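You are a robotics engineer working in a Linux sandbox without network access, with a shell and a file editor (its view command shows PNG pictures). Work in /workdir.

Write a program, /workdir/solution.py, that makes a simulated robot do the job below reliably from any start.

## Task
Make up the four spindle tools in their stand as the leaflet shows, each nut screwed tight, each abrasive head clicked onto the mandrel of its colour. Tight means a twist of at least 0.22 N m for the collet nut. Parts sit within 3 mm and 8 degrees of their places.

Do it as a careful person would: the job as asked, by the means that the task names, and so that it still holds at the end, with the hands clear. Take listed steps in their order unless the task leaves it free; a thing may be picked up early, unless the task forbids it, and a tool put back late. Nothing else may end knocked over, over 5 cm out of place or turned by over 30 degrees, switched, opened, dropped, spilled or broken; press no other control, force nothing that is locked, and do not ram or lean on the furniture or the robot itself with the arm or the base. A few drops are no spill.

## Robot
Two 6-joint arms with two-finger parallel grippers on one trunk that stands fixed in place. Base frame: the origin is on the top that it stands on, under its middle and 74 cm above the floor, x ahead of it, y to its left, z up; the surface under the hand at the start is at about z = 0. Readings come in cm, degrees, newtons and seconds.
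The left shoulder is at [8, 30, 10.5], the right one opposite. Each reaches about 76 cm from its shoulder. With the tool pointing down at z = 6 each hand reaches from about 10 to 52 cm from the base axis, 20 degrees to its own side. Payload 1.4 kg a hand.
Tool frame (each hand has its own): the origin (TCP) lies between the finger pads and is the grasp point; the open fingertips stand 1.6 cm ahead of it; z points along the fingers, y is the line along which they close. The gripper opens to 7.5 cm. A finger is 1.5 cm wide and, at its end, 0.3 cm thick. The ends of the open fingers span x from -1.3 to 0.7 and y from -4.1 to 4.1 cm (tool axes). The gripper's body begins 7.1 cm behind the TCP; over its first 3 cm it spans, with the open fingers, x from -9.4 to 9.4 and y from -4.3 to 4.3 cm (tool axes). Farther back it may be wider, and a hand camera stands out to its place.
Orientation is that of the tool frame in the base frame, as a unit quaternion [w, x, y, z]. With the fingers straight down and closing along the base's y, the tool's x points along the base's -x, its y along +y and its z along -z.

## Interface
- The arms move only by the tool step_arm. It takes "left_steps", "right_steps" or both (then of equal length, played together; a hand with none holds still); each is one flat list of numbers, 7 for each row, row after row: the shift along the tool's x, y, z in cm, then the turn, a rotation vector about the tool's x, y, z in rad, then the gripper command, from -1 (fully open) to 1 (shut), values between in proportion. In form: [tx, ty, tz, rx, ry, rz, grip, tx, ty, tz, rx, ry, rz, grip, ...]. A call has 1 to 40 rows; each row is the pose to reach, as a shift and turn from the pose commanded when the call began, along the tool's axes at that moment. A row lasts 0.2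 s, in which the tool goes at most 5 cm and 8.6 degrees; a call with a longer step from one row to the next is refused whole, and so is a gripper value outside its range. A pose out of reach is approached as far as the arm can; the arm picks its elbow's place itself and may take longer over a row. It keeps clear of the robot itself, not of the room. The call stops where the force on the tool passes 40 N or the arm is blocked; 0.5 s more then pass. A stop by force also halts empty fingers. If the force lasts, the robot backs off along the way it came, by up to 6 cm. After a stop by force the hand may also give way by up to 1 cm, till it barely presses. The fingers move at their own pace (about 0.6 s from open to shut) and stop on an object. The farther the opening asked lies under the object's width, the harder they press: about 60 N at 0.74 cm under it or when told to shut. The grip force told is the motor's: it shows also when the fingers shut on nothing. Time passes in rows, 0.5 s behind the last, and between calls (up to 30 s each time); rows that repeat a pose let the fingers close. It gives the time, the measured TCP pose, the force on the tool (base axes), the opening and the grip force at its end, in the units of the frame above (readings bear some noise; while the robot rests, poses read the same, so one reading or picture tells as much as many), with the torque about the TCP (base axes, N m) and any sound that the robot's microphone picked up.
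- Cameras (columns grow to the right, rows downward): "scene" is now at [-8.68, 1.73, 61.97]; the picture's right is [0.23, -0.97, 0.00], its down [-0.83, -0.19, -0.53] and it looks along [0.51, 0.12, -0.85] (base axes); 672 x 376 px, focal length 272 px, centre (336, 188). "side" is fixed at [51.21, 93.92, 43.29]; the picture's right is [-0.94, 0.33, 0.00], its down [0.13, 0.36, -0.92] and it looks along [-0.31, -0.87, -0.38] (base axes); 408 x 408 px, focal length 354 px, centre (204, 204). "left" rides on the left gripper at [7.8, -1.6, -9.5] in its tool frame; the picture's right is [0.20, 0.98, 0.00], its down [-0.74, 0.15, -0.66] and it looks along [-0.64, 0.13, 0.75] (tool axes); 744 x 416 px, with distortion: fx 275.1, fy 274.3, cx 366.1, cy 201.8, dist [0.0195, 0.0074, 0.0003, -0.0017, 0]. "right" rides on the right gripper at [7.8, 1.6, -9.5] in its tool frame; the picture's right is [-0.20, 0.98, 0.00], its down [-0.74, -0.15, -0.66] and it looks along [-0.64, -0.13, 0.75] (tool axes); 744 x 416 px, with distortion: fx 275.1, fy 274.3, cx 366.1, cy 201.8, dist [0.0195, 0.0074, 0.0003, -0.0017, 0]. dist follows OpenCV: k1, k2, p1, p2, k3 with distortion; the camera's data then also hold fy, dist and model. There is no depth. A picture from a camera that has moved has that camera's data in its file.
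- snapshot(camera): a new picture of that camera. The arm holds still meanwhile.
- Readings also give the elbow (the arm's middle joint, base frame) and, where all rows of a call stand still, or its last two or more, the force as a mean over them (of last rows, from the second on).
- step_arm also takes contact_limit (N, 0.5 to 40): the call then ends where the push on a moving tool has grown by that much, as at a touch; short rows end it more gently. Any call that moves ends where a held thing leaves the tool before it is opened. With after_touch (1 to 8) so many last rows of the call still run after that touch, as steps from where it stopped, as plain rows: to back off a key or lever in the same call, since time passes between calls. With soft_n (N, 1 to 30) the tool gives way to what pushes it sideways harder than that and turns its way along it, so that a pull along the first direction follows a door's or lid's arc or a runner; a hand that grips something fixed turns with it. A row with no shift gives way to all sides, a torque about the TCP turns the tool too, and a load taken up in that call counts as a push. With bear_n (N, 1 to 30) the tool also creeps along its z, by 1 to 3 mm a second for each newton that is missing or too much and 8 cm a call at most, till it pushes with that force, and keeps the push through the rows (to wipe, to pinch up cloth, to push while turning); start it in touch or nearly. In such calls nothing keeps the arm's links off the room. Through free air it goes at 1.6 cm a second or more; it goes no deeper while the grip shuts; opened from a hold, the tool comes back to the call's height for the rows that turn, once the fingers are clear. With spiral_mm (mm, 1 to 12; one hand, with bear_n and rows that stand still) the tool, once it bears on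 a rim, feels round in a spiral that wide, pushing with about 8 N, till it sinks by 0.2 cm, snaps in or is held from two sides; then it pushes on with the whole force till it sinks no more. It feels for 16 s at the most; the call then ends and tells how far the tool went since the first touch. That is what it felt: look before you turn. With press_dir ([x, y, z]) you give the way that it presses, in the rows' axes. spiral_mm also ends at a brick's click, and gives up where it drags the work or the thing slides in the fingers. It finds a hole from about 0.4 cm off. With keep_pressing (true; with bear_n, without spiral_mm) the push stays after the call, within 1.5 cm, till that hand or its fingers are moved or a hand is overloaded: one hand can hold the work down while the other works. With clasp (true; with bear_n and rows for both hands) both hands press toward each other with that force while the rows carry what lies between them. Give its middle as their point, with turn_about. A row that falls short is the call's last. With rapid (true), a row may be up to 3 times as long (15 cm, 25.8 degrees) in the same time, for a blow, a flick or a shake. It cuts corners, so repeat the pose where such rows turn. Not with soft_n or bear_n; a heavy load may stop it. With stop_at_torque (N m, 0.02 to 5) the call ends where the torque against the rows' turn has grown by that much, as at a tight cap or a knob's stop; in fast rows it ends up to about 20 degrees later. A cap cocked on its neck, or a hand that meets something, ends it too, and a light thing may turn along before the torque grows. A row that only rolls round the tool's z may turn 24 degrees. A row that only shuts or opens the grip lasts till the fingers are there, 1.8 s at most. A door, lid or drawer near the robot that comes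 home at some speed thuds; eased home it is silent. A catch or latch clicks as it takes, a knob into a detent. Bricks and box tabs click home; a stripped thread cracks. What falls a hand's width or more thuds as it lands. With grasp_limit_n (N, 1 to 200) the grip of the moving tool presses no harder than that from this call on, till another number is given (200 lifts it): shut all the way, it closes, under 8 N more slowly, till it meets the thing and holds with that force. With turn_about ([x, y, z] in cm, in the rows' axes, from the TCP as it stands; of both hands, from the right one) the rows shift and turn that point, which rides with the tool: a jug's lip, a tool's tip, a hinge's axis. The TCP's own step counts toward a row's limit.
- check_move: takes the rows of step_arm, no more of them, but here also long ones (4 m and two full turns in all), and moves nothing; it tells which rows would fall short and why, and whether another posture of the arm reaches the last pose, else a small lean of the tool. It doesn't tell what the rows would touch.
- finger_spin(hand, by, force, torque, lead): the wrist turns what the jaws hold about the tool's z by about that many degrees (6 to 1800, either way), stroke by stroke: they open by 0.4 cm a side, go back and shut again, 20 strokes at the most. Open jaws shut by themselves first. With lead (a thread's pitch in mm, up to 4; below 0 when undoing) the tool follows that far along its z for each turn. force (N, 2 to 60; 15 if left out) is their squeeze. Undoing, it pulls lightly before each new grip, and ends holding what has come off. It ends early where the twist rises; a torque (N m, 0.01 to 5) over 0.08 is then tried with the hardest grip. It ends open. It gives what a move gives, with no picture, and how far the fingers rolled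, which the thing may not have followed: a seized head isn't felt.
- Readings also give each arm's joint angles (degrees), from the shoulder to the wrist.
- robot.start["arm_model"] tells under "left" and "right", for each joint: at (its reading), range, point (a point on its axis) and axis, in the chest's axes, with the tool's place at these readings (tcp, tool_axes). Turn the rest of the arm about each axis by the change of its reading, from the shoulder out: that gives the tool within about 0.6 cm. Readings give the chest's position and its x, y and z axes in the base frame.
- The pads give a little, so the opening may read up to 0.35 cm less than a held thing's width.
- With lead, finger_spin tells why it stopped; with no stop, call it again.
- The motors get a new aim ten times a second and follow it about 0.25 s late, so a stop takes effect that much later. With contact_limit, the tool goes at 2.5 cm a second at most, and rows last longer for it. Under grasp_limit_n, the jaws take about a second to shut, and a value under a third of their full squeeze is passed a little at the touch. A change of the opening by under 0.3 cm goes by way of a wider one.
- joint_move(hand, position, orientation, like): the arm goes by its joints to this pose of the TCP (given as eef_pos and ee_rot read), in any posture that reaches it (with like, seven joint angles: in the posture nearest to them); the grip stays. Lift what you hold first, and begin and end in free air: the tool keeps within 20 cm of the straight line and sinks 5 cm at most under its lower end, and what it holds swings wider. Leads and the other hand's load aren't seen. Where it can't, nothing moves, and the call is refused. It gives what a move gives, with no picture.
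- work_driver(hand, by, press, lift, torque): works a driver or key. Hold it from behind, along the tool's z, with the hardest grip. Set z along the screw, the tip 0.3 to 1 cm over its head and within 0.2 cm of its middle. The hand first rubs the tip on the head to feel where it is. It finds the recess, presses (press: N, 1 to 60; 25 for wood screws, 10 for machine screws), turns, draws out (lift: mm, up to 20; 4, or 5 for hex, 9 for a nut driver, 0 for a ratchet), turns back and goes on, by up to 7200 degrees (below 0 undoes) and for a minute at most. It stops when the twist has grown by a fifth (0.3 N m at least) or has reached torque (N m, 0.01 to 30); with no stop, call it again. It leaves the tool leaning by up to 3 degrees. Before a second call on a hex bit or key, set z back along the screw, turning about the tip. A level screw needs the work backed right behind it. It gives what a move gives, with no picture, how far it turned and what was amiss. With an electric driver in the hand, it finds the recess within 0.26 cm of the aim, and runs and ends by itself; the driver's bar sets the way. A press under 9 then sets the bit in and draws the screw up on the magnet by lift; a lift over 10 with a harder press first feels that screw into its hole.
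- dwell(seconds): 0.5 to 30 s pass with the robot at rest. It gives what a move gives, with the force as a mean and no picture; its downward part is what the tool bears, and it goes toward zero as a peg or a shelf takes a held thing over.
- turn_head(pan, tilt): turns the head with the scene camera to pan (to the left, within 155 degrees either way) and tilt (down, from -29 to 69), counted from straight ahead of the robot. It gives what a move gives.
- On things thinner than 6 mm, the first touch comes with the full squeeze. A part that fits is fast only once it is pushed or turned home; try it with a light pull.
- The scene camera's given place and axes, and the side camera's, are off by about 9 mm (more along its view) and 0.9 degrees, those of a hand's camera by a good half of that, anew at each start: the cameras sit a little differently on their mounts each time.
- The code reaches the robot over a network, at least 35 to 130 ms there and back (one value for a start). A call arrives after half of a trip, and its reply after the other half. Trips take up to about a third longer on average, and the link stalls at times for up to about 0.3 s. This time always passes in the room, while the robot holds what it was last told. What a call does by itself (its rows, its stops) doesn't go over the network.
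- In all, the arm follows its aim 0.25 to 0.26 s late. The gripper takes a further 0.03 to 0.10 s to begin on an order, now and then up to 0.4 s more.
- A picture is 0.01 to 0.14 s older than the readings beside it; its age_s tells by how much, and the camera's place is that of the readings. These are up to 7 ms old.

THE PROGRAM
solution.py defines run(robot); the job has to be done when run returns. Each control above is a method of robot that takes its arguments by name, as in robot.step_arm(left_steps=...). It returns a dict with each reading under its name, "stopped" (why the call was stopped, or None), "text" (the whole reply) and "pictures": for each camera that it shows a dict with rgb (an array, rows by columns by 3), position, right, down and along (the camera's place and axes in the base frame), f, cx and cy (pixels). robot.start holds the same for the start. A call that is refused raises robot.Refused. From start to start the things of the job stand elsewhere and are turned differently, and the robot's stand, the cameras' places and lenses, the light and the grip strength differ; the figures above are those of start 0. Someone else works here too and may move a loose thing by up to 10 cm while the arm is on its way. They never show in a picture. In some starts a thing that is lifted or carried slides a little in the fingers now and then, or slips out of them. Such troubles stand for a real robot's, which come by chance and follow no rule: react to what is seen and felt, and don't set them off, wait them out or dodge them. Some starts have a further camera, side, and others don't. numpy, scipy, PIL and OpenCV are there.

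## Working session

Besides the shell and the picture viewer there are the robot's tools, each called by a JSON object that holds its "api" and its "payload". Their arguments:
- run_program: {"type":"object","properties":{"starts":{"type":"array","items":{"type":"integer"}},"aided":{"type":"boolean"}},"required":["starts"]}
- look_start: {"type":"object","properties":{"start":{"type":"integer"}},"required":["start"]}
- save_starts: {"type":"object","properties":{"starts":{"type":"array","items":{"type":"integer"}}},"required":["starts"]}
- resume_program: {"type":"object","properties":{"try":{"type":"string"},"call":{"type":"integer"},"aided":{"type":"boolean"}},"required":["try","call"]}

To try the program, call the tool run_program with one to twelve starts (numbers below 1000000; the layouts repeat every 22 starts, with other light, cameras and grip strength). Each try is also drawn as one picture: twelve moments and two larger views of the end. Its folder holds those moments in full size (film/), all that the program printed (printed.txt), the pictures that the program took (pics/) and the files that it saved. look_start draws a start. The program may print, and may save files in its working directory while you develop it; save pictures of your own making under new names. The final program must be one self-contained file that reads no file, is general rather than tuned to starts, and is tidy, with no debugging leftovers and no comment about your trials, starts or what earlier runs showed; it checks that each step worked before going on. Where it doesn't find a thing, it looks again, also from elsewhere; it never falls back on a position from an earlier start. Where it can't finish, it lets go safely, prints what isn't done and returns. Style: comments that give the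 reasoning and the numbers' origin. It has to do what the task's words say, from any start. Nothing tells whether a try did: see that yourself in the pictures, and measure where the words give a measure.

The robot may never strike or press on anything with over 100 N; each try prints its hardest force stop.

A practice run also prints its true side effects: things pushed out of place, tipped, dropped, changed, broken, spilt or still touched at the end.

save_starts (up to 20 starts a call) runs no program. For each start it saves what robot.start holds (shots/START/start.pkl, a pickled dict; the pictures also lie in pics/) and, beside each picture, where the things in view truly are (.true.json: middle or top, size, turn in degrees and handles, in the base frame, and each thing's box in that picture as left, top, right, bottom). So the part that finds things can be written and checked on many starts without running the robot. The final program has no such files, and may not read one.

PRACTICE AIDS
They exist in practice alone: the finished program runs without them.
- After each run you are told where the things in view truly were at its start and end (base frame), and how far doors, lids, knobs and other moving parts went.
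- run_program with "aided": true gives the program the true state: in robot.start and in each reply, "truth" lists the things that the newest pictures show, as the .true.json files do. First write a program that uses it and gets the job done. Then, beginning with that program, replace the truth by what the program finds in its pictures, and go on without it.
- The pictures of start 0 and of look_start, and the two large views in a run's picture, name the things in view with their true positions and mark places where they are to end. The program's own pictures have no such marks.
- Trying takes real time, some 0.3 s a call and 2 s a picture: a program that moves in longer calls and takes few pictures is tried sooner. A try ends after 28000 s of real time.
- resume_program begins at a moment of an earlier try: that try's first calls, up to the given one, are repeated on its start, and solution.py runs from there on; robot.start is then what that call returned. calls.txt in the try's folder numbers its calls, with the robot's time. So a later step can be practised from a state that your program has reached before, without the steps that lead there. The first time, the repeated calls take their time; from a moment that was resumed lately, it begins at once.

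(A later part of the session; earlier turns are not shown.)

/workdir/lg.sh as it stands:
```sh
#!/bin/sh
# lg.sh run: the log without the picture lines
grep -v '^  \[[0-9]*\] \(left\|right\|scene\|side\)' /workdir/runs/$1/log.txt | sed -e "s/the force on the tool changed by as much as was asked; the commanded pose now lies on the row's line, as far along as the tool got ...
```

```bash
cd /workdir; cat src/i_handling.py
```

```text
# ---------------------------------------------------------------------------------------------
# Picking parts up and putting them down.
# ---------------------------------------------------------------------------------------------

TURNED = (np.arange(len(SPINS))[:, None] + np.arange(len(SPINS))) % len(SPINS)
RELAY = 3           # what it costs to put a part down and take it again; a good grasp costs under 1
ASKEW = 12          # and to do so with a grasp that is not square to it
TOUCH = 9           # N; the joints' friction alone changes the force reading by up to 8
# How a held part may lie off, along the tool's axes: the pads leave it no play along y.
IN_HAND = np.array([.25, .04, .3, .7 * DEG, 4 * DEG, 1.5 * DEG])


class Handler(Surveyor):
    def __init__(self, robot):
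        super().__init__(robot)
        self.failed = []                    # legs that went wrong; their grasps are shunned
        self.goal = None                    # of the part that was taken last

    def rise_for(self, body, pose):
        """How far above a pose a part is free of all that is in or round it, and open fingers are
        free of the part."""
        x, y = grid(*[np.linspace(-1, 1, 13) * body.shape.radius] * 2)
        x, y, _ = (np.c_[x, y, 0 * x][np.hypot(x, y) <= body.shape.radius] + body.middle(pose)).T
        top = heights(x, y, [b for b in self.world.bodies if b is not body and not b.holder]).max()
        bottom = carry(pose, body.shape.points)[:, Z].min()
        return max(top + 1 - bottom, 4.2 if body.kind in SHANKS.values() else 3.2)

    def free_spots(self, body):
        """A few places on the table with room round them, those that both arms reach first."""
        points = self.bench(2.)
        reach = np.array([norm(points - base) for base in BASES.values()])
        others = [(b.shape, b.pose) for b in self.world.bodies if b is not body and not b.holder]
        ring = np.array([(4 * np.cos(a), 4 * np.sin(a), .5) for a in SPINS[::4]] + [(0, 0, .5)])
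        room = gaps(points[:, None] + ring, np.zeros(len(ring)), others + [(KEEP_OUT, np.eye(4))], -FAR)
        # What falls over there must not roll off the table, or out of the hands' reach.
        safe = (room > .5) & (reach.min(0) > 20) & (norm(points) > 15) & (points[:, X] > 10)
        worth, spots = np.where(safe, room - .3 * np.maximum(reach.max(0), 40), -np.inf), []
        while len(spots) < 9 and np.isfinite(worth.max()):
            spots.append(points[worth.argmax()])
            worth[norm(points - spots[-1]) < 7] = -np.inf
        return spots

    def relays(self, body, lying):
        """Poses in which a part can wait to be taken anew. On the middle of the block the hand may
        lean farther than on the table."""
        spots = self.free_spots(body) + [place(b.pose) + UP * b.shape.height for b in self.all('block')]
        if lying:
            return [resting(body.shape, *spot, np.pi / 2, heading, 0) for spot in spots for heading in SPINS[::6]]
        if body.kind in SHANKS.values():    # too thin to stand by itself
            taken = [place(b.pose) for b in self.world.bodies if b.kind in NEEDED and not b.holder]
            return [slot for slot in self.slots() if norm(taken - place(slot)).min() > 2]
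        return list(shift(spots))

    def grasps(self, body, pose):
        """All square grasps of a part. A shank that lies takes the very fingertips: at every lean
        their lowest corner stays 0.37 cm below its axis, just clear of what it lies on."""
        leans, spins = grid(LEANS, SPINS)
        if body.kind not in SHANKS.values() or abs(pose[Z, Z]) > .7:
            return grasp_of(body.kind, leans, spins)
        corner = np.outer(-np.sign(leans) * np.cos(leans), (-.34, .66)).max(1)      # the tip's edges, at z = 1.66
        return grasp_of(body.kind, leans, spins, 1.66 - (.37 - corner) / abs(np.sin(leans)).clip(.7))

    def costs(self, body, pose, fussy=1):
        """What it costs to take or leave a part at a pose: by arm, lean, how the part is turned
        from this pose, and spin of the grasp."""
        rise, tools = self.rise_for(body, pose), pose @ self.grasps(body, pose)
        # The more the hand leans, the less its camera sees of the top of things.
        lean = np.arctan2(-tools[:, Z, X], -tools[:, Z, Z])
        found = [self.planner.strain(arm, body, tools, rise) + fussy * ((lean - 15 * DEG) / (50 * DEG))**2
                 for arm in self.arms]
        found = np.reshape(found, (2, len(LEANS), len(SPINS))).astype(np.float32)
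        if body.kind == 'chuck':            # beyond these leans the fingers shut on its flange
            found[:, (LEANS < -60 * DEG) | (LEANS > 120 * DEG)] = np.inf
        return found[..., TURNED]

    def routes(self, body, goal):
        """Ever longer lists of places to put a part: its goal, then also relays where it stands,
        then where it lies. Each has the cost of the rest of the way, by how the part is turned."""
        # A wrist that leans over 35 degrees gives way under the push that a head needs.
        there = self.costs(body, goal, 25 if body.kind in HEADS.values() else 1.5)
        if body.kind == 'chuck':
            there[:, :, abs(np.sin(SPINS)) > .01] = np.inf
        if body.kind in SHANKS.values():    # a level hand's camera looks up, and cannot aim at the bore
            there[:, abs(LEANS) > 70 * DEG] += 2 * RELAY
        places = [SimpleNamespace(pose=goal, cost=there, onward=np.zeros(len(SPINS)))]
        yield places
        for lying in (False, True):
            places += [SimpleNamespace(pose=pose, cost=self.costs(body, pose), fee=RELAY + lying,
                                       onward=np.full(len(SPINS), np.inf)) for pose in self.relays(body, lying)]
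            for _ in range(3):              # each round allows for one more relay on the way
                best = np.min([(p.cost + p.onward[:, None]).min(2, keepdims=True) for p in places], 0)
                for p in places[1:]:
                    p.onward = p.fee + (p.cost + best).min((0, 1, 3))
            yield places

    def pinned(self, body):
        """Whether a part would take another loose one with it as it is lifted."""
        others = [(b.shape, b.pose) for b in self.world.bodies if b.kind in NEEDED and b is not body and not b.holder]
        points = carry(shift(np.outer((.7, 1.5, 2.5, 4), UP)) @ body.pose, probes_of(body.shape)[0][::10].reshape(-1, 3))
        return gaps(points, 0, others).min() < -.3           # parts that merely touch seem to overlap less

    def shunned(self, arm, tools):
        """An extra cost for poses of the tool that are like those of legs that went wrong."""
        cost = np.zeros(len(tools))
        for leg in self.failed if len(tools) else ():
            off = as_step(inverse(leg.start @ leg.grasp) @ tools) / np.repeat((4, 30 * DEG), 3)
            cost += 4 * np.exp(-norm(off)**2) * (leg.arm is arm)
        return cost

    def plan_leg(self, body, goal, relay=True):
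        """The arm and the grasp for a part. It is the last leg if that grasp also suits the goal;
        else the part gets there by way of relays."""
        grasps, here = self.grasps(body, body.pose), self.costs(body, body.pose)[:, :, :1]
        here += np.reshape([self.shunned(arm, body.pose @ grasps) for arm in self.arms], here.shape)
        for places in self.routes(body, goal):
            total, to = min(((here + p.cost + p.onward[:, None], p) for p in places), key=lambda plan: plan[0].min())
            if not relay or total.min() < 8 or not np.isfinite(here.min()):
                break
        arm, lean, turned, spin = np.unravel_index(total.argmin(), total.shape)
        leg = SimpleNamespace(body=body, start=body.pose, goal=goal, pose=goal @ turn(Z, SPINS[turned]),
                              arm=self.arms[arm], grasp=grasps[lean * len(SPINS) + spin], square=True,
                              width=GRIPS[body.kind].width, last=to is places[0], cost=total.min())
        return self.askew(leg) if relay and leg.cost > ASKEW + 2 else leg

    def askew(self, leg):
        """For a part that lies badly: a leg with any grasp at all, just to get it into the open.
        Grasps are drawn at random, and then ever more closely round the best ones."""
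        body, random, blocked = leg.body, self.world.random, 60
        rise = self.rise_for(body, body.pose)
        # Where along the part, the hand's heading and two leans, and where on the pads.
        low, high = np.array([(.2, .85), (-4, 4), (-1.3, 1.3), (-1, 1), (-.3, .5), (-1.4, -.2)]).T
        for arm in self.arms * 3:
            rows = random.uniform(low, high, (4000, 6))
            for scatter in .08 * .7**np.arange(8):
                along, heading, pitch, roll, x, z = rows.T
                tools = shift(carry(body.pose, np.outer(along, UP * body.shape.height))) @ turn(Z, heading)
                grasps = inverse(body.pose) @ tools @ turn(Y, pitch) @ turn(X, roll) @ DOWN @ shift(np.c_[x, 0 * x, z])
                middles, widths, unsure = pinch(body.shape, grasps)
                grasps, widths = grasps @ shift(np.outer(middles, (0, 1, 0))), np.ceil(widths * 5) / 5
                cost = ASKEW + 6 * unsure + (z + .2)**2 + 4 * (along - .55)**2 + pitch**2 + roll**2
                # Fingers that close neither across its axis nor along it will turn the part.
                cost += 2 * np.sin(2 * np.arcsin(grasps[:, Z, Y].clip(-1, 1)))**2
                # A part on its head must come out of this grasp lying; from there it can be righted.
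                tilts = landing_tilts(body.shape, grasps, hand_balls(arm, 2 * body.shape.radius)).min(1)
                cost += (tilts / DEG - 95).clip(0, 90) / 8
                cost[widths > FULL_OPENING - 1] = np.inf
                for width in np.unique(widths[np.isfinite(cost)]):
                    tools = body.pose @ grasps[widths == width]
                    cost[widths == width] += (self.planner.strain(arm, body, tools, rise, width, blocked) +
                                              self.shunned(arm, tools))
                best = np.argsort(cost)[:10]
                k = best[0]
                if np.isinf(cost[k]):
                    break
                if cost[k] < min(leg.cost, blocked):
                    vars(leg).update(arm=arm, grasp=grasps[k], width=widths[k], square=False, last=False, cost=cost[k])
                rows = (np.repeat(rows[best], 80, 0) + scatter * (high - low) * random.normal(size=(800, 6))).clip(low, high)
        return leg

    def settle(self, arm, tool, tries=3, **options):
        """Slides to a true pose, and again if the joints' friction has kept the tool off it."""
        for _ in range(tries):
            if self.slide(arm, tool, **options) or norm(place(arm.tool()) - place(tool)) < .08:
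                break
        return self.reply['stopped']

    def examine(self, arm, body, sigmas, doubts=()):
        """Takes a picture and fits a part anew in it. Each doubt is a share of its edges under
        which other poses are tried, those poses and their spreads; one has to fit clearly better.
        Returns the share of its edges that were found, None if too few should show."""
        view = self.picture(arm.name)
        self.audit(self.world.fit(view, [b for b in self.world.bodies if b is not body], fingers=True))
        if not view.fitted:
            return None
        before = body.pose
        best, _, rough = self.try_poses(view, body, [before], sigmas)
        for enough, poses, wider in doubts:
            if best < enough:
                share, pose, _ = self.try_poses(view, body, poses, wider)
                if share > best + (.05 if body.holder else .02):
                    best, body.pose, rough = share, pose, False
        self.world.doubt(body, sigmas)
        count, share = self.world.fit(view, [body], rough=rough).get(body, (0, 0))
        if share < SURE:
            body.pose = before
        return share if count > 20 else None

    def try_poses(self, view, body, poses, sigmas):
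        """The best fit from these poses: its share of the edges, its pose, and whether the start was
        taken as rough. Colours reach farther than edges, but steel in the shade misleads them."""
        found = []
        for pose, rough in itertools.product(poses, (False, True)):
            world = self.world.frozen(body)
            twin = world.add(Body(body.kind, pose, holder=body.holder), sigmas)
            world.fit(view, [twin], rough=rough)
            count, share = world.fit(view, [twin], rough=False).get(twin, (0, 0))
            found.append((share * count / (count + 5), twin.pose, rough))
        return max(found, key=lambda fit: fit[0])

    def confirm(self, arm, body):
        """Makes sure that a loose part is still there, and how it lies."""
        (pose, sigmas), doubts = at_rest(body.kind, body.pose, self.world.bodies), []
        if tilt_of(pose) > 45 * DEG:
            body.pose = pose
        steps = floors(body, self.world.bodies) - place(body.pose)[Z]
        steps = steps[(.4 < abs(steps)) & (abs(steps) < 1)]
        if len(steps) and tilt_of(body.pose) < 9 * DEG:                         # on a strip or beside it
            doubts.append((1, shift(np.outer(steps, UP)) @ body.pose, spread(.5, .02, .5, 15)))
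        if body.kind == 'chuck':                                                # the flats
            doubts.append((1, body.pose @ turn(Z, SPINS[2:18:2]), sigmas))
        elif body.kind != 'router bit' and (tilt_of(body.pose) > 45 * DEG or body.kind in self.tumbled):
            doubts.append((1, [end_for_end(body.shape, body.pose)], sigmas))
        share = self.examine(arm, body, sigmas, doubts + [(SURE + .15, [body.pose], spread(.6, .4, 8, 15))])
        if share is not None and share < SURE:
            self.lose(body)
            self.take_stock(Search(self.world, self.views[-1:]), self.bench(.8, [body.middle()], 13))
            raise Trouble(f'the {body.kind} is not where it was')
        if body.kind == 'router bit' and body.kind in self.tumbled and share:
            body.pose = Search(self.world.frozen(body), self.views[-1:]).flutes_up(body.pose)

    def pick(self, leg):
        """Takes a part, after a look from overhead and one from just above it. If it lies
        otherwise than was thought, the leg is planned anew."""
        body, self.goal = leg.body, leg.goal
        rise = self.rise_for(body, body.pose)
        self.park(self.world.other(leg.arm))
        ring = body.middle() + np.array([(r * np.cos(a), r * np.sin(a), 0) for r in (2, 8) for a in SPINS[::3]])
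        way, _ = self.planner.viewpoint(leg.arm, ring, np.repeat((3, 1), 12), 20,
                                        leg.arm.joints_for(backed_off(body.pose @ leg.grasp, rise)))
        if way:
            self.opening[leg.arm] = min(leg.width + 2 * FINGER_GAPS[0], FULL_OPENING)
            self.follow(leg.arm, way)
            self.confirm(leg.arm, body)
        for looks in range(5):
            tool = body.pose @ leg.grasp
            change = norm(as_step(inverse(leg.start @ leg.grasp) @ tool) / np.repeat((.7, 9 * DEG), 3))
            if change > 1 or (change > .3 and np.isinf(self.planner.strain(leg.arm, body, tool[None], rise, leg.width))):
                vars(leg).update(vars(self.plan_leg(body, leg.goal)))
            elif looks:
                break
            if self.lost or not np.isfinite(leg.cost) or looks == 4:
                raise Trouble(f'there is no sure way to the {body.kind}')
            self.park(self.world.other(leg.arm))
            opening = self.planner.opening(leg.arm, body, leg.arm.joints_for(body.pose @ leg.grasp), leg.width)
            if abs(opening - leg.arm.width) > .2:
                self.grip(leg.arm, opening)
            self.travel(leg.arm, leg.arm.joints_for(backed_off(body.pose @ leg.grasp, rise)))
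            self.confirm(leg.arm, body)
        self.views = []
        try:
            stopped = self.slide(leg.arm, backed_off(tool, .3), .8, contact_limit=2 * TOUCH) or self.settle(leg.arm, tool)
            if stopped or norm(place(leg.arm.tool() - tool)) > .6:
                raise Trouble(f'the fingers met something on the way to the {body.kind}')
            self.take(leg)
        finally:
            self.lift(leg.arm, rise - place(leg.arm.tool() - tool)[Z])

    def take(self, leg):
        """Shuts the fingers on a part. They centre it between them, and unless it jams askew
        they set it square to them."""
        arm, body, opening = leg.arm, leg.body, self.opening[leg.arm]
        square = -.5 < self.grip(arm, 0) - GRIPS[body.kind].width < .25     # the pads give up to 0.35
        if not square and (leg.square or arm.width < .6):
            self.grip(arm, opening)
            raise Trouble(f'the fingers did not shut on the {body.kind}')
        pose = inverse(arm.tool()) @ body.pose
        if square and abs(pose[Y, Z]) < .7:
            held = shift(UP * ((UP * GRIPS[body.kind].depth - place(pose)) @ axis_of(pose)))
            across = np.cross(axis_of(pose), unit(axis_of(pose) * (1, 0, 1)))
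            pose = nudged(pose @ held, np.r_[0, -(pose @ held)[Y, 3], 0, across]) @ inverse(held)
        body.pose, body.holder, arm.load = pose, arm, body
        self.world.doubt(body, IN_HAND / 3)

    def check_load(self, arm):
        """Sees how the part sits in the fingers; it may have slid along them or swung round."""
        body = arm.load
        slips = [shift(UP * slid) @ turn(Y, swung * DEG) @ body.pose
                 for slid, swung in zip(*grid((-.5, 0, .5, 1), (-30, -15, 0, 15, 30)))]
        share = self.examine(arm, body, IN_HAND / 3, [(1, [body.pose], IN_HAND), (SURE + .1, slips, IN_HAND),
                                                      (SURE, [body.pose], spread(.3, .3, 12, 12))])
        if share is not None and share < SURE - .1:
            raise Trouble(f'it is not clear how the {body.kind} sits in the fingers')

    def aim(self, arm, pose, tool=None):
        """The tool's pose that brings its load to a pose: for a round part, the one nearest to a
        given pose of the tool or to the present one."""
        if arm.load.kind in ROUND:
            pose = laid_on((arm.tool() if tool is None else tool) @ arm.load.pose, pose)
        return pose @ inverse(arm.load.pose)

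    def bring(self, leg):
        """Carries the part to above its goal."""
        arm, body = leg.arm, leg.body
        above = shift(UP * self.rise_for(body, leg.pose)) @ leg.pose
        joints = arm.joints_for(self.aim(arm, above, above @ leg.grasp))
        if joint_room(joints) < 0:
            raise Trouble(f'the {body.kind} has swung too far in the fingers')
        self.travel(arm, joints)
        self.check_load(arm)

    def let_go(self, arm):
        """Opens the fingers and lifts them clear."""
        body = arm.load
        body.pose, body.holder, arm.load = self.world.pose_of(body), None, None
        self.world.doubt(body, spread(.2, .2, 2, 4))
        self.grip(arm, max(arm.width + .7, self.planner.opening(arm, body, arm.joints, arm.width + .1)))
        self.views = []
        self.lift(arm, self.rise_for(body, body.pose))

    def lift(self, arm, rise, **options):
        """Moves the hand up or down, as much of the way as its joints allow."""
        tools = backed_off(arm.tool(), np.linspace(1, .1, 10) * rise)
        for tool in tools[joint_room(arm.joints_for(tools)) > DEG][:1]:
            self.slide(arm, tool, **options)

    def unload(self, arm):
        """Puts the load down where it can best be taken anew. If it sits in the fingers so that no
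        relay suits it, it is laid on the table as flat as the hand can, and may tip over."""
        body, grasp = arm.load, inverse(arm.load.pose)

        def option(poses, onward):
            rise = self.rise_for(body, poses[0])
            cost = self.planner.strain(arm, body, poses @ grasp, rise, arm.width + .1) + onward
            return cost.min(), poses[cost.argmin()], rise

        for places in self.routes(body, self.goal):
            options = [option(p.pose @ turn(Z, SPINS), p.onward.clip(max=25)) for p in places[1:]]
            if any(cost < 8 for cost, _, _ in options):
                break
        tilts = landing_tilts(body.shape, grasp[None], hand_balls(arm, arm.width + 2 * FINGER_GAPS[-1]))[0]
        off = abs(tilts / DEG - 90) / 8
        flattest = np.argsort(off)[:min(12, np.isfinite(off).sum())]
        slant, spin = grid(flattest, SPINS[::2])
        lying = turn(Z, spin) @ SLANTS[slant] @ body.pose
        lying = shift(-carry(lying, body.shape.ball[0][None])[:, 0] * (1, 1, 0) -
                      np.outer(carry(lying, body.shape.points)[..., Z].min(1), UP)) @ lying
        options += [option(shift(spot) @ lying, 30 + off[slant]) for spot in self.free_spots(body) if len(slant)]
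        for cost, pose, rise in sorted(options, key=lambda option: option[0])[:8]:
            way = np.isfinite(cost) and self.planner.path(arm, arm.joints_for(backed_off(pose @ grasp, rise)), arm.width)
            if way:
                if cost > 30:
                    self.tumbled.add(body.kind)
                self.follow(arm, way)
                return self.set_down(arm, pose)
        self.tumbled.add(body.kind)
        self.put_off(arm)

    def put_off(self, arm):
        """The last resort: lowers the load where it is till it rests on something, and lets go."""
        drop = carry(self.world.pose_of(arm.load), arm.load.shape.points)[:, Z].min()
        self.lift(arm, -drop, step=.4, contact_limit=TOUCH)
        self.let_go(arm)

    def set_down(self, arm, pose):
        """Lowers the load on to its place and lets go. A last look tells if it slid on the way."""
        body = arm.load
        self.examine(arm, body, IN_HAND)
        if not self.slide(arm, self.aim(arm, shift(UP * .5) @ pose), .8, contact_limit=2 * TOUCH):
            self.slide(arm, self.aim(arm, shift(UP * -.2) @ pose), .2, contact_limit=TOUCH)
        self.let_go(arm)
        body.pose = at_rest(body.kind, laid_on(body.pose, pose), self.world.bodies)[0]
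```

```bash
cd /workdir; for s in 112 123 127; do echo "=== $s"; ./lg.sh 031_start$s 200 | grep -i 'felt\|TROUBLE\|RESTOCK\|INJECT' | grep -v '^STOCK' | sed -e 's/ tries.*//' | tail -42; done
```

```text
=== 112
[744 t1559] leg felt bob (11.14,-22.27,1.61) t90.1 y-37.0 left lean-89 cost 15.7 ASKEW 64 w5.0 cpu10.5
[749 t1592] see felt bob (11.12,-22.38,1.61) t90.0 y147.5 share 0.97 
TROUBLE [750] the left arm would have met the robot
[750 t1596] leg felt bob (11.12,-22.38,1.61) t90.0 y147.5 left lean-136 cost inf  cpu0.2
[750 t1596] leg felt bob (11.12,-22.38,1.61) t90.0 y147.5 left lean145 cost 18.9 ASKEW 79 w5.4 cpu10.9
TROUBLE [753] the left arm would have met the robot
[753 t1620] leg felt bob (11.12,-22.38,1.61) t90.0 y147.5 left lean-136 cost inf  cpu0.2
[753 t1620] leg felt bob (11.12,-22.38,1.61) t90.0 y147.5 left lean-83 cost 19.7 ASKEW 50 w4.6 cpu11.1
[756 t1641] see felt bob (11.13,-22.34,1.61) t90.0 y-36.2 share 1.0 
TROUBLE [757] the left arm would have met the robot
[757 t1645] leg felt bob (11.13,-22.34,1.61) t90.0 y-36.2 left lean-136 cost inf  cpu0.2
[757 t1645] leg felt bob (11.13,-22.34,1.61) t90.0 y-36.2 left lean-106 cost 20.7 ASKEW 63 w5.0 cpu11.1
[759 t1662] see felt bob (11.16,-22.42,1.61) t90.0 y143.6 share 0.97 
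[762 t1668] see felt bob (11.21,-22.32,1.61) t90.0 y-76.3 share 0.88 
TROUBLE [763] the left arm would have met the robot
TROUBLE [764] the left arm would have met the robot
[764 t1670] leg felt bob (11.21,-22.32,1.61) t90.0 y-76.3 left lean-136 cost inf  cpu0.2
[764 t1670] leg felt bob (11.21,-22.32,1.61) t90.0 y-76.3 left lean147 cost 22.8 ASKEW 75 w5.4 cpu11.5
TROUBLE [767] the left arm would have met the robot
[767 t1693] leg felt bob (11.21,-22.32,1.61) t90.0 y-76.3 left lean-136 cost inf  cpu0.2
[767 t1693] leg felt bob (11.21,-22.32,1.61) t90.0 y-76.3 right lean-115 cost 18.5 ASKEW 71 w5.2 cpu11.1
[771 t1723] see felt bob (11.09,-22.26,1.61) t90.0 y-36.1 share 0.96 
TROUBLE [772] the right arm would have met the robot
[772 t1724] leg felt bob (11.09,-22.26,1.61) t90.0 y-36.1 left lean-136 cost inf  cpu0.2
[772 t1724] leg felt bob (11.09,-22.26,1.61) t90.0 y-36.1 right lean43 cost 20.2 ASKEW 79 w5.4 cpu11.3
[774 t1738] see felt bob (11.12,-22.28,1.61) t90.0 y-37.3 share 0.94 
[776 t1741] see felt bob (11.15,-22.26,1.61) t90.0 y-36.4 share 0.9 
TROUBLE [777] the right arm would have met the robot
[778 t1743] leg felt bob (11.15,-22.26,1.61) t90.0 y-36.4 left lean-136 cost inf  cpu0.2
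[778 t1743] leg felt bob (11.15,-22.26,1.61) t90.0 y-36.4 left lean-132 cost 23.0 ASKEW 72 w5.4 cpu11.0
[783 t1776] see felt bob (11.17,-22.35,1.61) t90.0 y148.6 share 0.95 
[785 t1778] see felt bob (10.92,-22.42,1.61) t90.0 y-40.2 share 0.93 
[785 t1778] leg felt bob (10.92,-22.42,1.61) t90.0 y-40.2 left lean-102 cost 25.1 ASKEW 64 w5.0 cpu12.0
TROUBLE [787] the left arm would have met the robot
[787 t1800] leg felt bob (10.92,-22.42,1.61) t90.0 y-40.2 left lean-136 cost inf  cpu0.2
[787 t1800] leg felt bob (10.92,-22.42,1.61) t90.0 y-40.2 left lean144 cost 26.9 ASKEW 83 w5.2 cpu12.3
TROUBLE [790] the left arm would have met the robot
[790 t1824] leg felt bob (10.92,-22.42,1.61) t90.0 y-40.2 left lean-136 cost inf  cpu0.2
[790 t1824] leg felt bob (10.92,-22.42,1.61) t90.0 y-40.2 left lean-77 cost 27.1 ASKEW 56 w4.8 cpu11.7
[792 t1845] see felt bob (11.12,-22.38,1.61) t90.0 y144.1 share 1.0 
[794 t1847] see felt bob (11.03,-22.35,1.61) t90.0 y-36.2 share 0.92 
TROUBLE [798] the fingers did not shut on the felt bob
=== 123
TROUBLE [462] the nut is not where it was
[520 t1000] INJECT DROP flap wheel (45.14,15.24,14.19) t0.5 y-152.2
TROUBLE [522] the flap wheel slipped out of the fingers
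[522 t1002] RESTOCK {'flap wheel': 1} ['(45.04,15.34,14.21) t0.5 y-152.1']
[531 t1030] leg felt bob (22.86,12.32,-0.01) t0.0 y-0.0 left lean20 cost 1.7  cpu0.2
[533 t1038] see felt bob (22.88,12.28,-0.01) t0.0 y-0.0 share 0.88 
[535 t1040] see felt bob (22.85,12.27,-0.01) t0.0 y-0.0 share 0.94 
[541 t1047] see felt bob H (0.83,0.00,3.06) t159.1 y108.5 share 0.85 -> (22.85,12.20,3.20) t0.7 y-0.0
[542 t1050] INJECT DROP felt bob (34.33,6.99,25.47) t34.6 y12.1
TROUBLE [544] the felt bob slipped out of the fingers
[544 t1053] LOSE felt bob (34.33,6.95,25.42) t35.0 y12.2
[544 t1053] RESTOCK {'felt bob': 1} ['(34.33,6.95,25.42) t35.0 y12.2']
  search felt bob 0s (35,7,0.0) t0 g3 m2.3 s0.17 | (38,8,1.6) t90 g3 m1.2 s0.00
[554 t1077] stock taken; missing {'felt bob': 1}
  search felt bob 0s 
[567 t1110] stock taken; missing {'felt bob': 1}
  search felt bob 1s (40,86,5.0) t180 g3 m0.9 s0.27 | (41,55,1.6) t90 g1 m0.5 s0.00 | (41,55,1.6) t90 g1 m0.6 s0.00
[597 t1176] stock taken; missing {'felt bob': 1}
  search felt bob 1s (63,19,5.0) t180 g6 m2.8 s0.00 | (38,8,0.0) t0 g1 m1.4 s0.00
[629 t1266] stock taken; missing {'felt bob': 1}
[642 t1296] INJECT DROP disc pad (37.90,12.05,18.03) t7.2 y-102.4
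TROUBLE [644] the disc pad slipped out of the fingers
[644 t1298] RESTOCK {'disc pad': 1, 'felt bob': 1} ['(37.88,11.97,18.09) t7.3 y-102.7']
  search felt bob 0s (36,5,-0.0) t0 g1 m0.9 s0.18
[655 t1329] stock taken; missing {'felt bob': 1}
  search felt bob 1s (63,20,5.0) t180 g10 m2.3 s0.00
[688 t1404] stock taken; missing {'felt bob': 1}
  search felt bob 1s (34,12,6.0) t0 g1 m1.2 s0.00 | (41,45,1.6) t90 g1 m0.4 s0.00
[721 t1486] stock taken; missing {'felt bob': 1}
TROUBLE [817] no felt bob was found within reach
[817 t1719] RESTOCK {'felt bob': 1} []
  search felt bob 1s (63,20,5.0) t180 g7 m2.2 s0.00 | (43,53,0.0) t0 g1 m1.1 s0.00 | (33,-1,1.6) t90 g3 m0.5 s0.00
[848 t1810] stock taken; missing {'felt bob': 1}
  search felt bob 2s (63,20,5.0) t180 g7 m2.1 s0.00 | (38,56,1.6) t90 g1 m0.8 s0.00
[883 t1908] stock taken; missing {'felt bob': 1}
TROUBLE [883] no felt bob was found within reach
[883 t1908] RESTOCK {'felt bob': 1} []
  search felt bob 2s (45,55,1.6) t90 g0 m0.6 s0.20 | (63,20,5.0) t180 g2 m0.8 s0.00 | (45,55,1.6) t90 g0 m0.7 s0.00
[921 t2021] stock taken; missing {'felt bob': 1}
  search felt bob 1s (22,40,0.0) t0 g2 m1.6 s0.05 | (63,20,5.0) t180 g4 m1.9 s0.00
[955 t2105] stock taken; missing {'felt bob': 1}
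TROUBLE [955] no felt bob was found within reach
=== 127
TROUBLE [590] the disc pad slipped out of the fingers
[590 t1091] RESTOCK {'disc pad': 1, 'felt bob': 1} ['(43.33,-30.98,17.81) t6.4 y-46.2']
  search felt bob 0s (36,-36,0.0) t0 g1 m1.5 s0.06
[599 t1110] stock taken; missing {'felt bob': 1}
  search felt bob 1s (63,-64,4.9) t179 g13 m0.7 s0.23 | (63,-15,5.0) t180 g5 m1.3 s0.00 | (31,4,1.6) t90 g1 m0.7 s0.00 | (31,5,1.6) t90 g2 m1.7 s0.00
[632 t1177] stock taken; missing {'felt bob': 1}
  search felt bob 1s (63,-63,5.0) t180 g15 m1.7 s0.26
[666 t1246] stock taken; missing {'felt bob': 1}
  search felt bob 0s (22,-2,0.0) t0 g2 m1.9 s0.11 | (24,-1,0.0) t0 g1 m0.9 s0.11
[705 t1363] stock taken; missing {'felt bob': 1}
TROUBLE [705] the disc pad is not where it was
  search felt bob 0s 
[708 t1382] stock taken; missing {'felt bob': 1}
TROUBLE [708] the disc pad is not where it was
TROUBLE [733] no felt bob was found within reach
[733 t1436] RESTOCK {'felt bob': 1} []
  search felt bob 1s (61,-62,4.9) t177 g8 m1.7 s0.31 | (35,-36,0.0) t0 g1 m0.6 s0.06 | (63,-16,5.0) t180 g3 m1.4 s0.00
[766 t1505] stock taken; missing {'felt bob': 1}
  search felt bob 1s (62,-63,5.0) t179 g26 m2.7 s0.40 | (60,-62,5.1) t178 g12 m1.2 s0.23 | (34,-13,7.6) t90 g1 m1.6 s0.00
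[801 t1610] leg felt bob (61.70,-63.08,4.96) t179.0 y180.0 left lean-136 cost inf  cpu0.1
[801 t1610] leg felt bob (61.70,-63.08,4.96) t179.0 y180.0 right lean-133 cost 13.5 ASKEW 0 w3.4 cpu7.2
[804 t1629] see felt bob (61.70,-63.08,4.96) t179.0 y180.0 share 0.41 
[804 t1629] LOSE felt bob (61.70,-63.08,4.96) t179.0 y180.0
  search felt bob 0s (61,-63,5.0) t179 g20 m3.5 s0.45 | (62,-63,4.9) t179 g15 m2.7 s0.34
[804 t1629] stock taken; missing {'felt bob': 1}
TROUBLE [804] the felt bob is not where it was
[804 t1629] RESTOCK {'felt bob': 1} ['(61.70,-63.08,4.96) t179.0 y180.0']
  search felt bob 0s (61,-64,5.0) t179 g28 m2.3 s0.33
[811 t1638] stock taken; missing {'felt bob': 1}
  search felt bob 0s (61,-64,5.0) t177 g52 m2.4 s0.29 | (62,-63,4.9) t178 g12 m0.5 s0.20
[820 t1651] stock taken; missing {'felt bob': 1}
  search felt bob 2s (62,-64,5.0) t179 g54 m1.9 s0.28 | (36,-37,0.0) t0 g1 m0.6 s0.13 | (28,-50,0.0) t0 g1 m0.9 s0.04
[855 t1739] stock taken; missing {'felt bob': 1}
  search felt bob 1s (62,-64,5.0) t179 g6 m0.9 s0.21 | (27,-52,0.0) t0 g1 m0.9 s0.03 | (42,11,1.6) t90 g0 m0.5 s0.00 | (43,11,1.6) t90 g0 m0.5 s0.00 | (42,11,1.6) t90 g0 m0.6 s0.00
[889 t1810] stock taken; missing {'felt bob': 1}
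TROUBLE [889] no felt bob was found within reach
[889 t1810] RESTOCK {'felt bob': 1} []
  search felt bob 1s (63,-64,5.1) t179 g27 m3.5 s0.41 | (36,-37,0.0) t0 g1 m0.7 s0.15 | (63,-16,5.0) t180 g3 m1.1 s0.00
[924 t1899] stock taken; missing {'felt bob': 1}
  search felt bob 1s (63,-64,5.0) t180 g14 m3.4 s0.32 | (29,18,-0.0) t0 g3 m1.6 s0.14 | (63,-16,5.0) t180 g3 m2.0 s0.00 | (43,15,0.0) t0 g2 m0.5 s0.00 | (42,14,1.6) t90 g2 m0.4 s0.00
[956 t1961] stock taken; missing {'felt bob': 1}
TROUBLE [956] no felt bob was found within reach
```

```bash
cd /workdir; ls runs/031_start123 | grep -v '^o0\|\.ck$'; ls runs/031_start123/film; cat runs/031_start123/printed.txt | tail; grep -n "INJECT DROP felt" runs/031_start127/log.txt; ./lg.sh 031_start112 200 | grep -n "INJECT DROP felt"; ls runs/031_start123/*.png runs/031_start123/*.jpg | grep -v '/o0'
```

```text
calls.pkl
calls.txt
film
film.png
log.txt
pics
printed.txt
solution.py
00_0s.png
01_31s.png
02_85s.png
03_178s.png
04_276s.png
05_425s.png
06_734s.png
07_914s.png
08_1127s.png
09_1393s.png
10_1732s.png
11_2113s.png
Leaving this step: no felt bob was found within reach.
Not done: the felt bob tool still lacks its felt bob.
parts [4, 5, 4, 5] tight 4
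calls 956 cpu=287 rss=387 20 troubles ['195:the collet slipped out of the fingers', '195:lose collet', '313:the left arm cannot reach', '321:lose red mandrel', '321:the red mandrel is not where it was']
421:[486 t879] INJECT DROP felt bob (40.09,-50.57,15.65) t14.8 y30.2
352:[705 t1414] INJECT DROP felt bob (28.67,-1.43,23.74) t26.1 y-25.9
runs/031_start123/film.png
```

View /workdir/runs/031_start123/film.png

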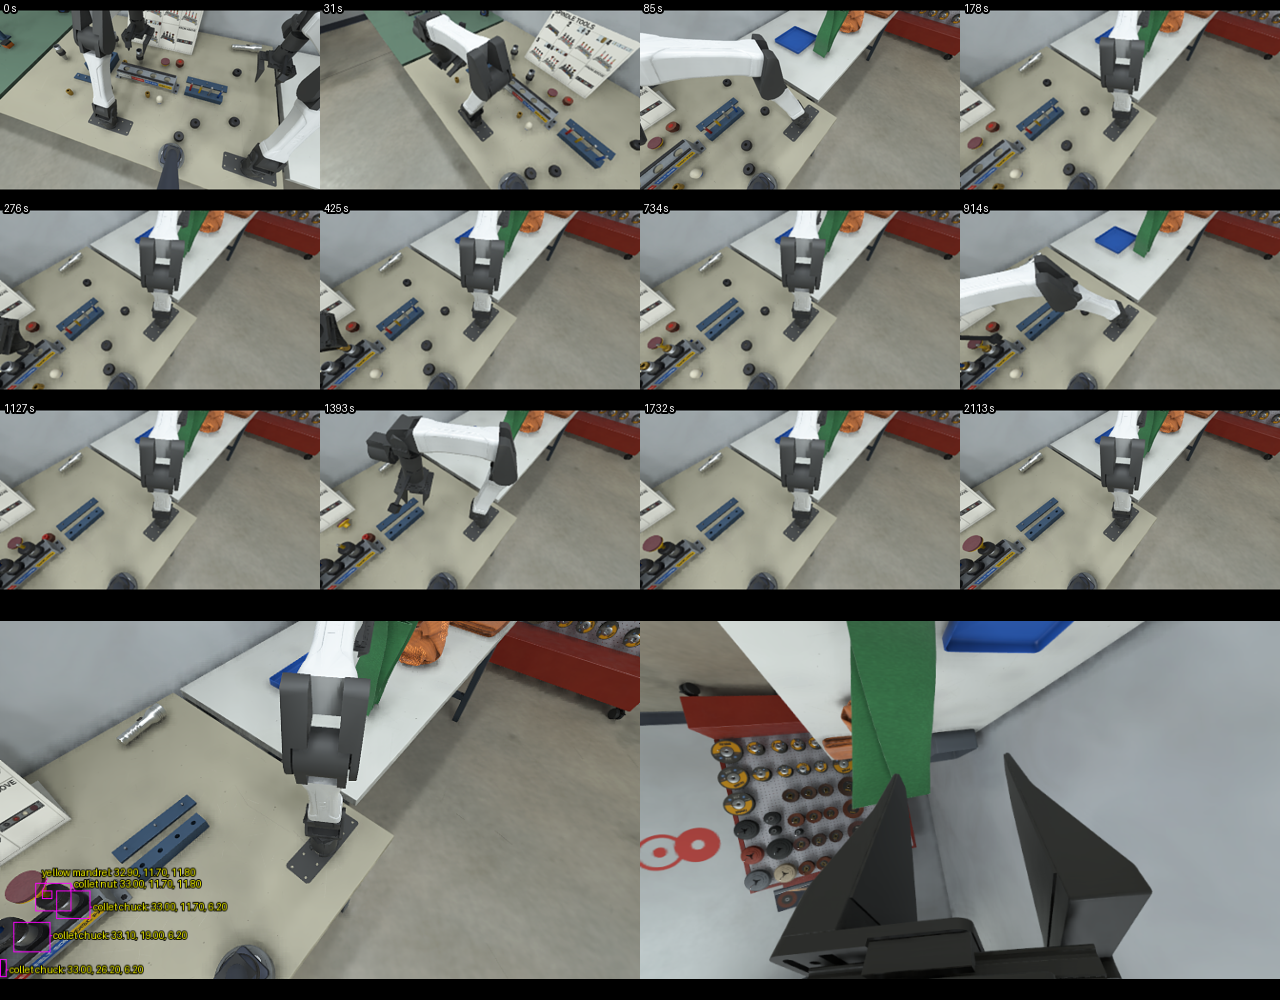

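View /workdir/runs/031_start127/film.png

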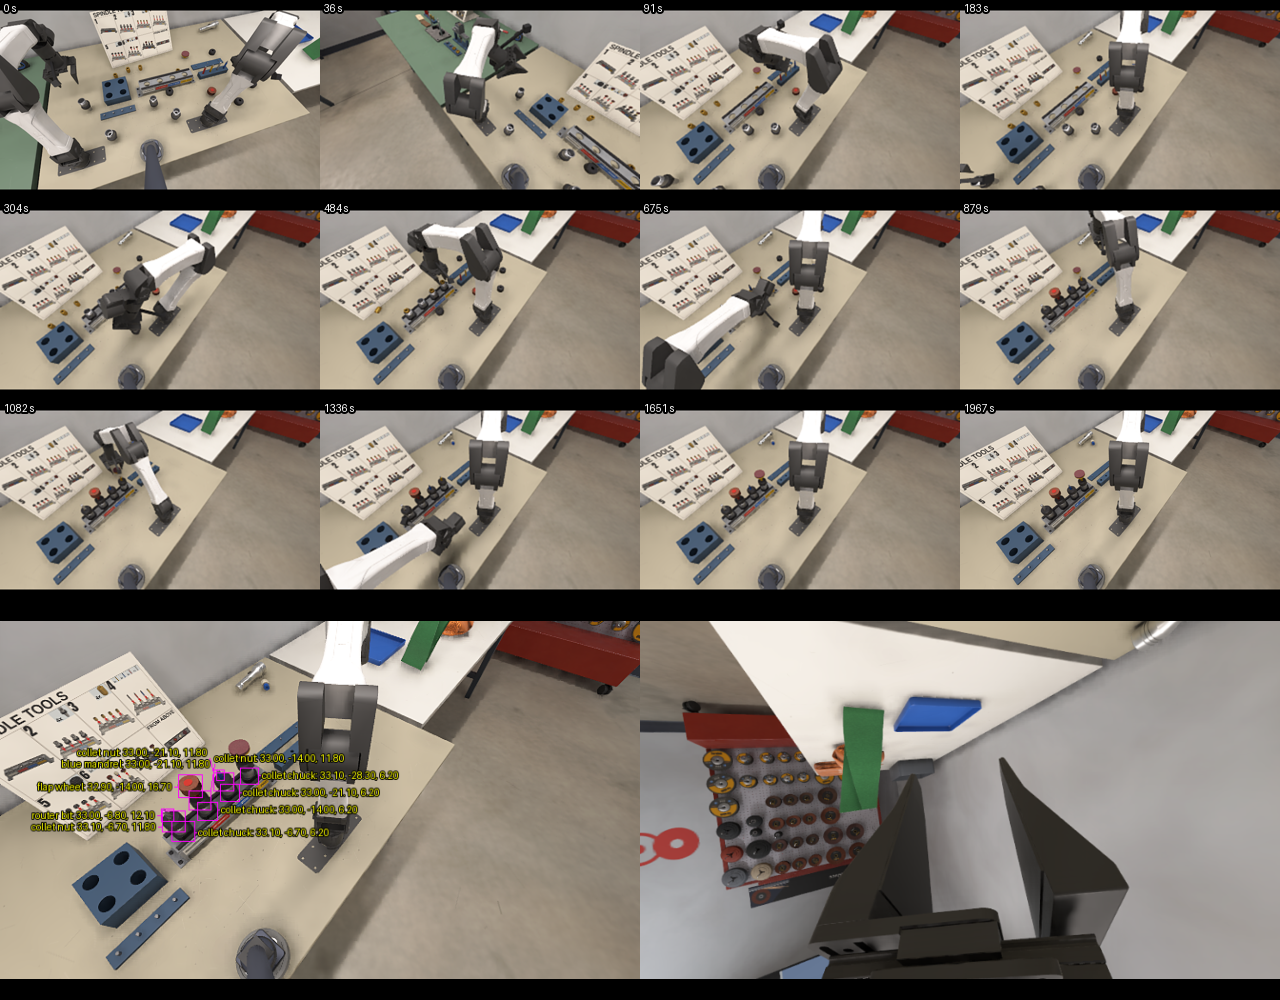

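```bash
cd /workdir; ls runs/031_start123/o05[4-6]* runs/031_start123/o06[45]*; cat crop.py; cat mont.py
```

```text
runs/031_start123/o0541_left.jpg
runs/031_start123/o0546_left.jpg
runs/031_start123/o0548_left.jpg
runs/031_start123/o0551_left.jpg
runs/031_start123/o0553_left.jpg
runs/031_start123/o0556_left.jpg
runs/031_start123/o0558_left.jpg
runs/031_start123/o0560_left.jpg
runs/031_start123/o0562_left.jpg
runs/031_start123/o0565_right.jpg
runs/031_start123/o0567_right.jpg
runs/031_start123/o0641_left.jpg
runs/031_start123/o0646_left.jpg
runs/031_start123/o0648_left.jpg
runs/031_start123/o0650_left.jpg
runs/031_start123/o0652_left.jpg
runs/031_start123/o0654_left.jpg
runs/031_start123/o0657_left.jpg
runs/031_start123/o0659_left.jpg
"""crop.py run x0 y0 x1 y1 scale cols calls... : overlays (1.5x coords /1.5) side by side -> tmp/a.png"""
import sys,glob,cv2
from mont import mont
run=sys.argv[1]; x0,y0,x1,y1=[int(1.5*float(a)) for a in sys.argv[2:6]]; s=float(sys.argv[6])/1.5; cols=int(sys.argv[7]); C=sys.argv[8:]
mont([cv2.resize(cv2.imread(glob.glob(f'runs/{run}/o{int(c):04d}_*.jpg')[0])[y0:y1,x0:x1],None,fx=s,fy=s,interpolation=cv2.INTER_CUBIC if s>1 else cv2.INTER_AREA) for c in C],cols,'tmp/a.png',C)
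import sys,cv2,numpy as np
def mont(ims,cols,out,labels=None):
    h=max(i.shape[0] for i in ims); w=max(i.shape[1] for i in ims)
    rows=(len(ims)+cols-1)//cols
    M=np.zeros((rows*h,cols*w,3),np.uint8)
    for k,i in enumerate(ims):
        r,c=divmod(k,cols); M[r*h:r*h+i.shape[0],c*w:c*w+i.shape[1]]=i
        if labels: cv2.putText(M,str(labels[k]),(c*w+5,r*h+20),0,0.6,(0,255,0),2)
    cv2.imwrite(out,M)
if __name__=='__main__':
    out=sys.argv[1]; cols=int(sys.argv[2]); s=float(sys.argv[3])
    mont([cv2.resize(cv2.imread(f),None,fx=s,fy=s,interpolation=cv2.INTER_CUBIC if s>1 else cv2.INTER_AREA) for f in sys.argv[4:]],cols,out,[f.split('/')[-1] for f in sys.argv[4:]])
```

```bash
cd /workdir; python crop.py 031_start123 0 0 744 416 1.0 2 546 548 551 553 646 648
```

```text
(no output)
```

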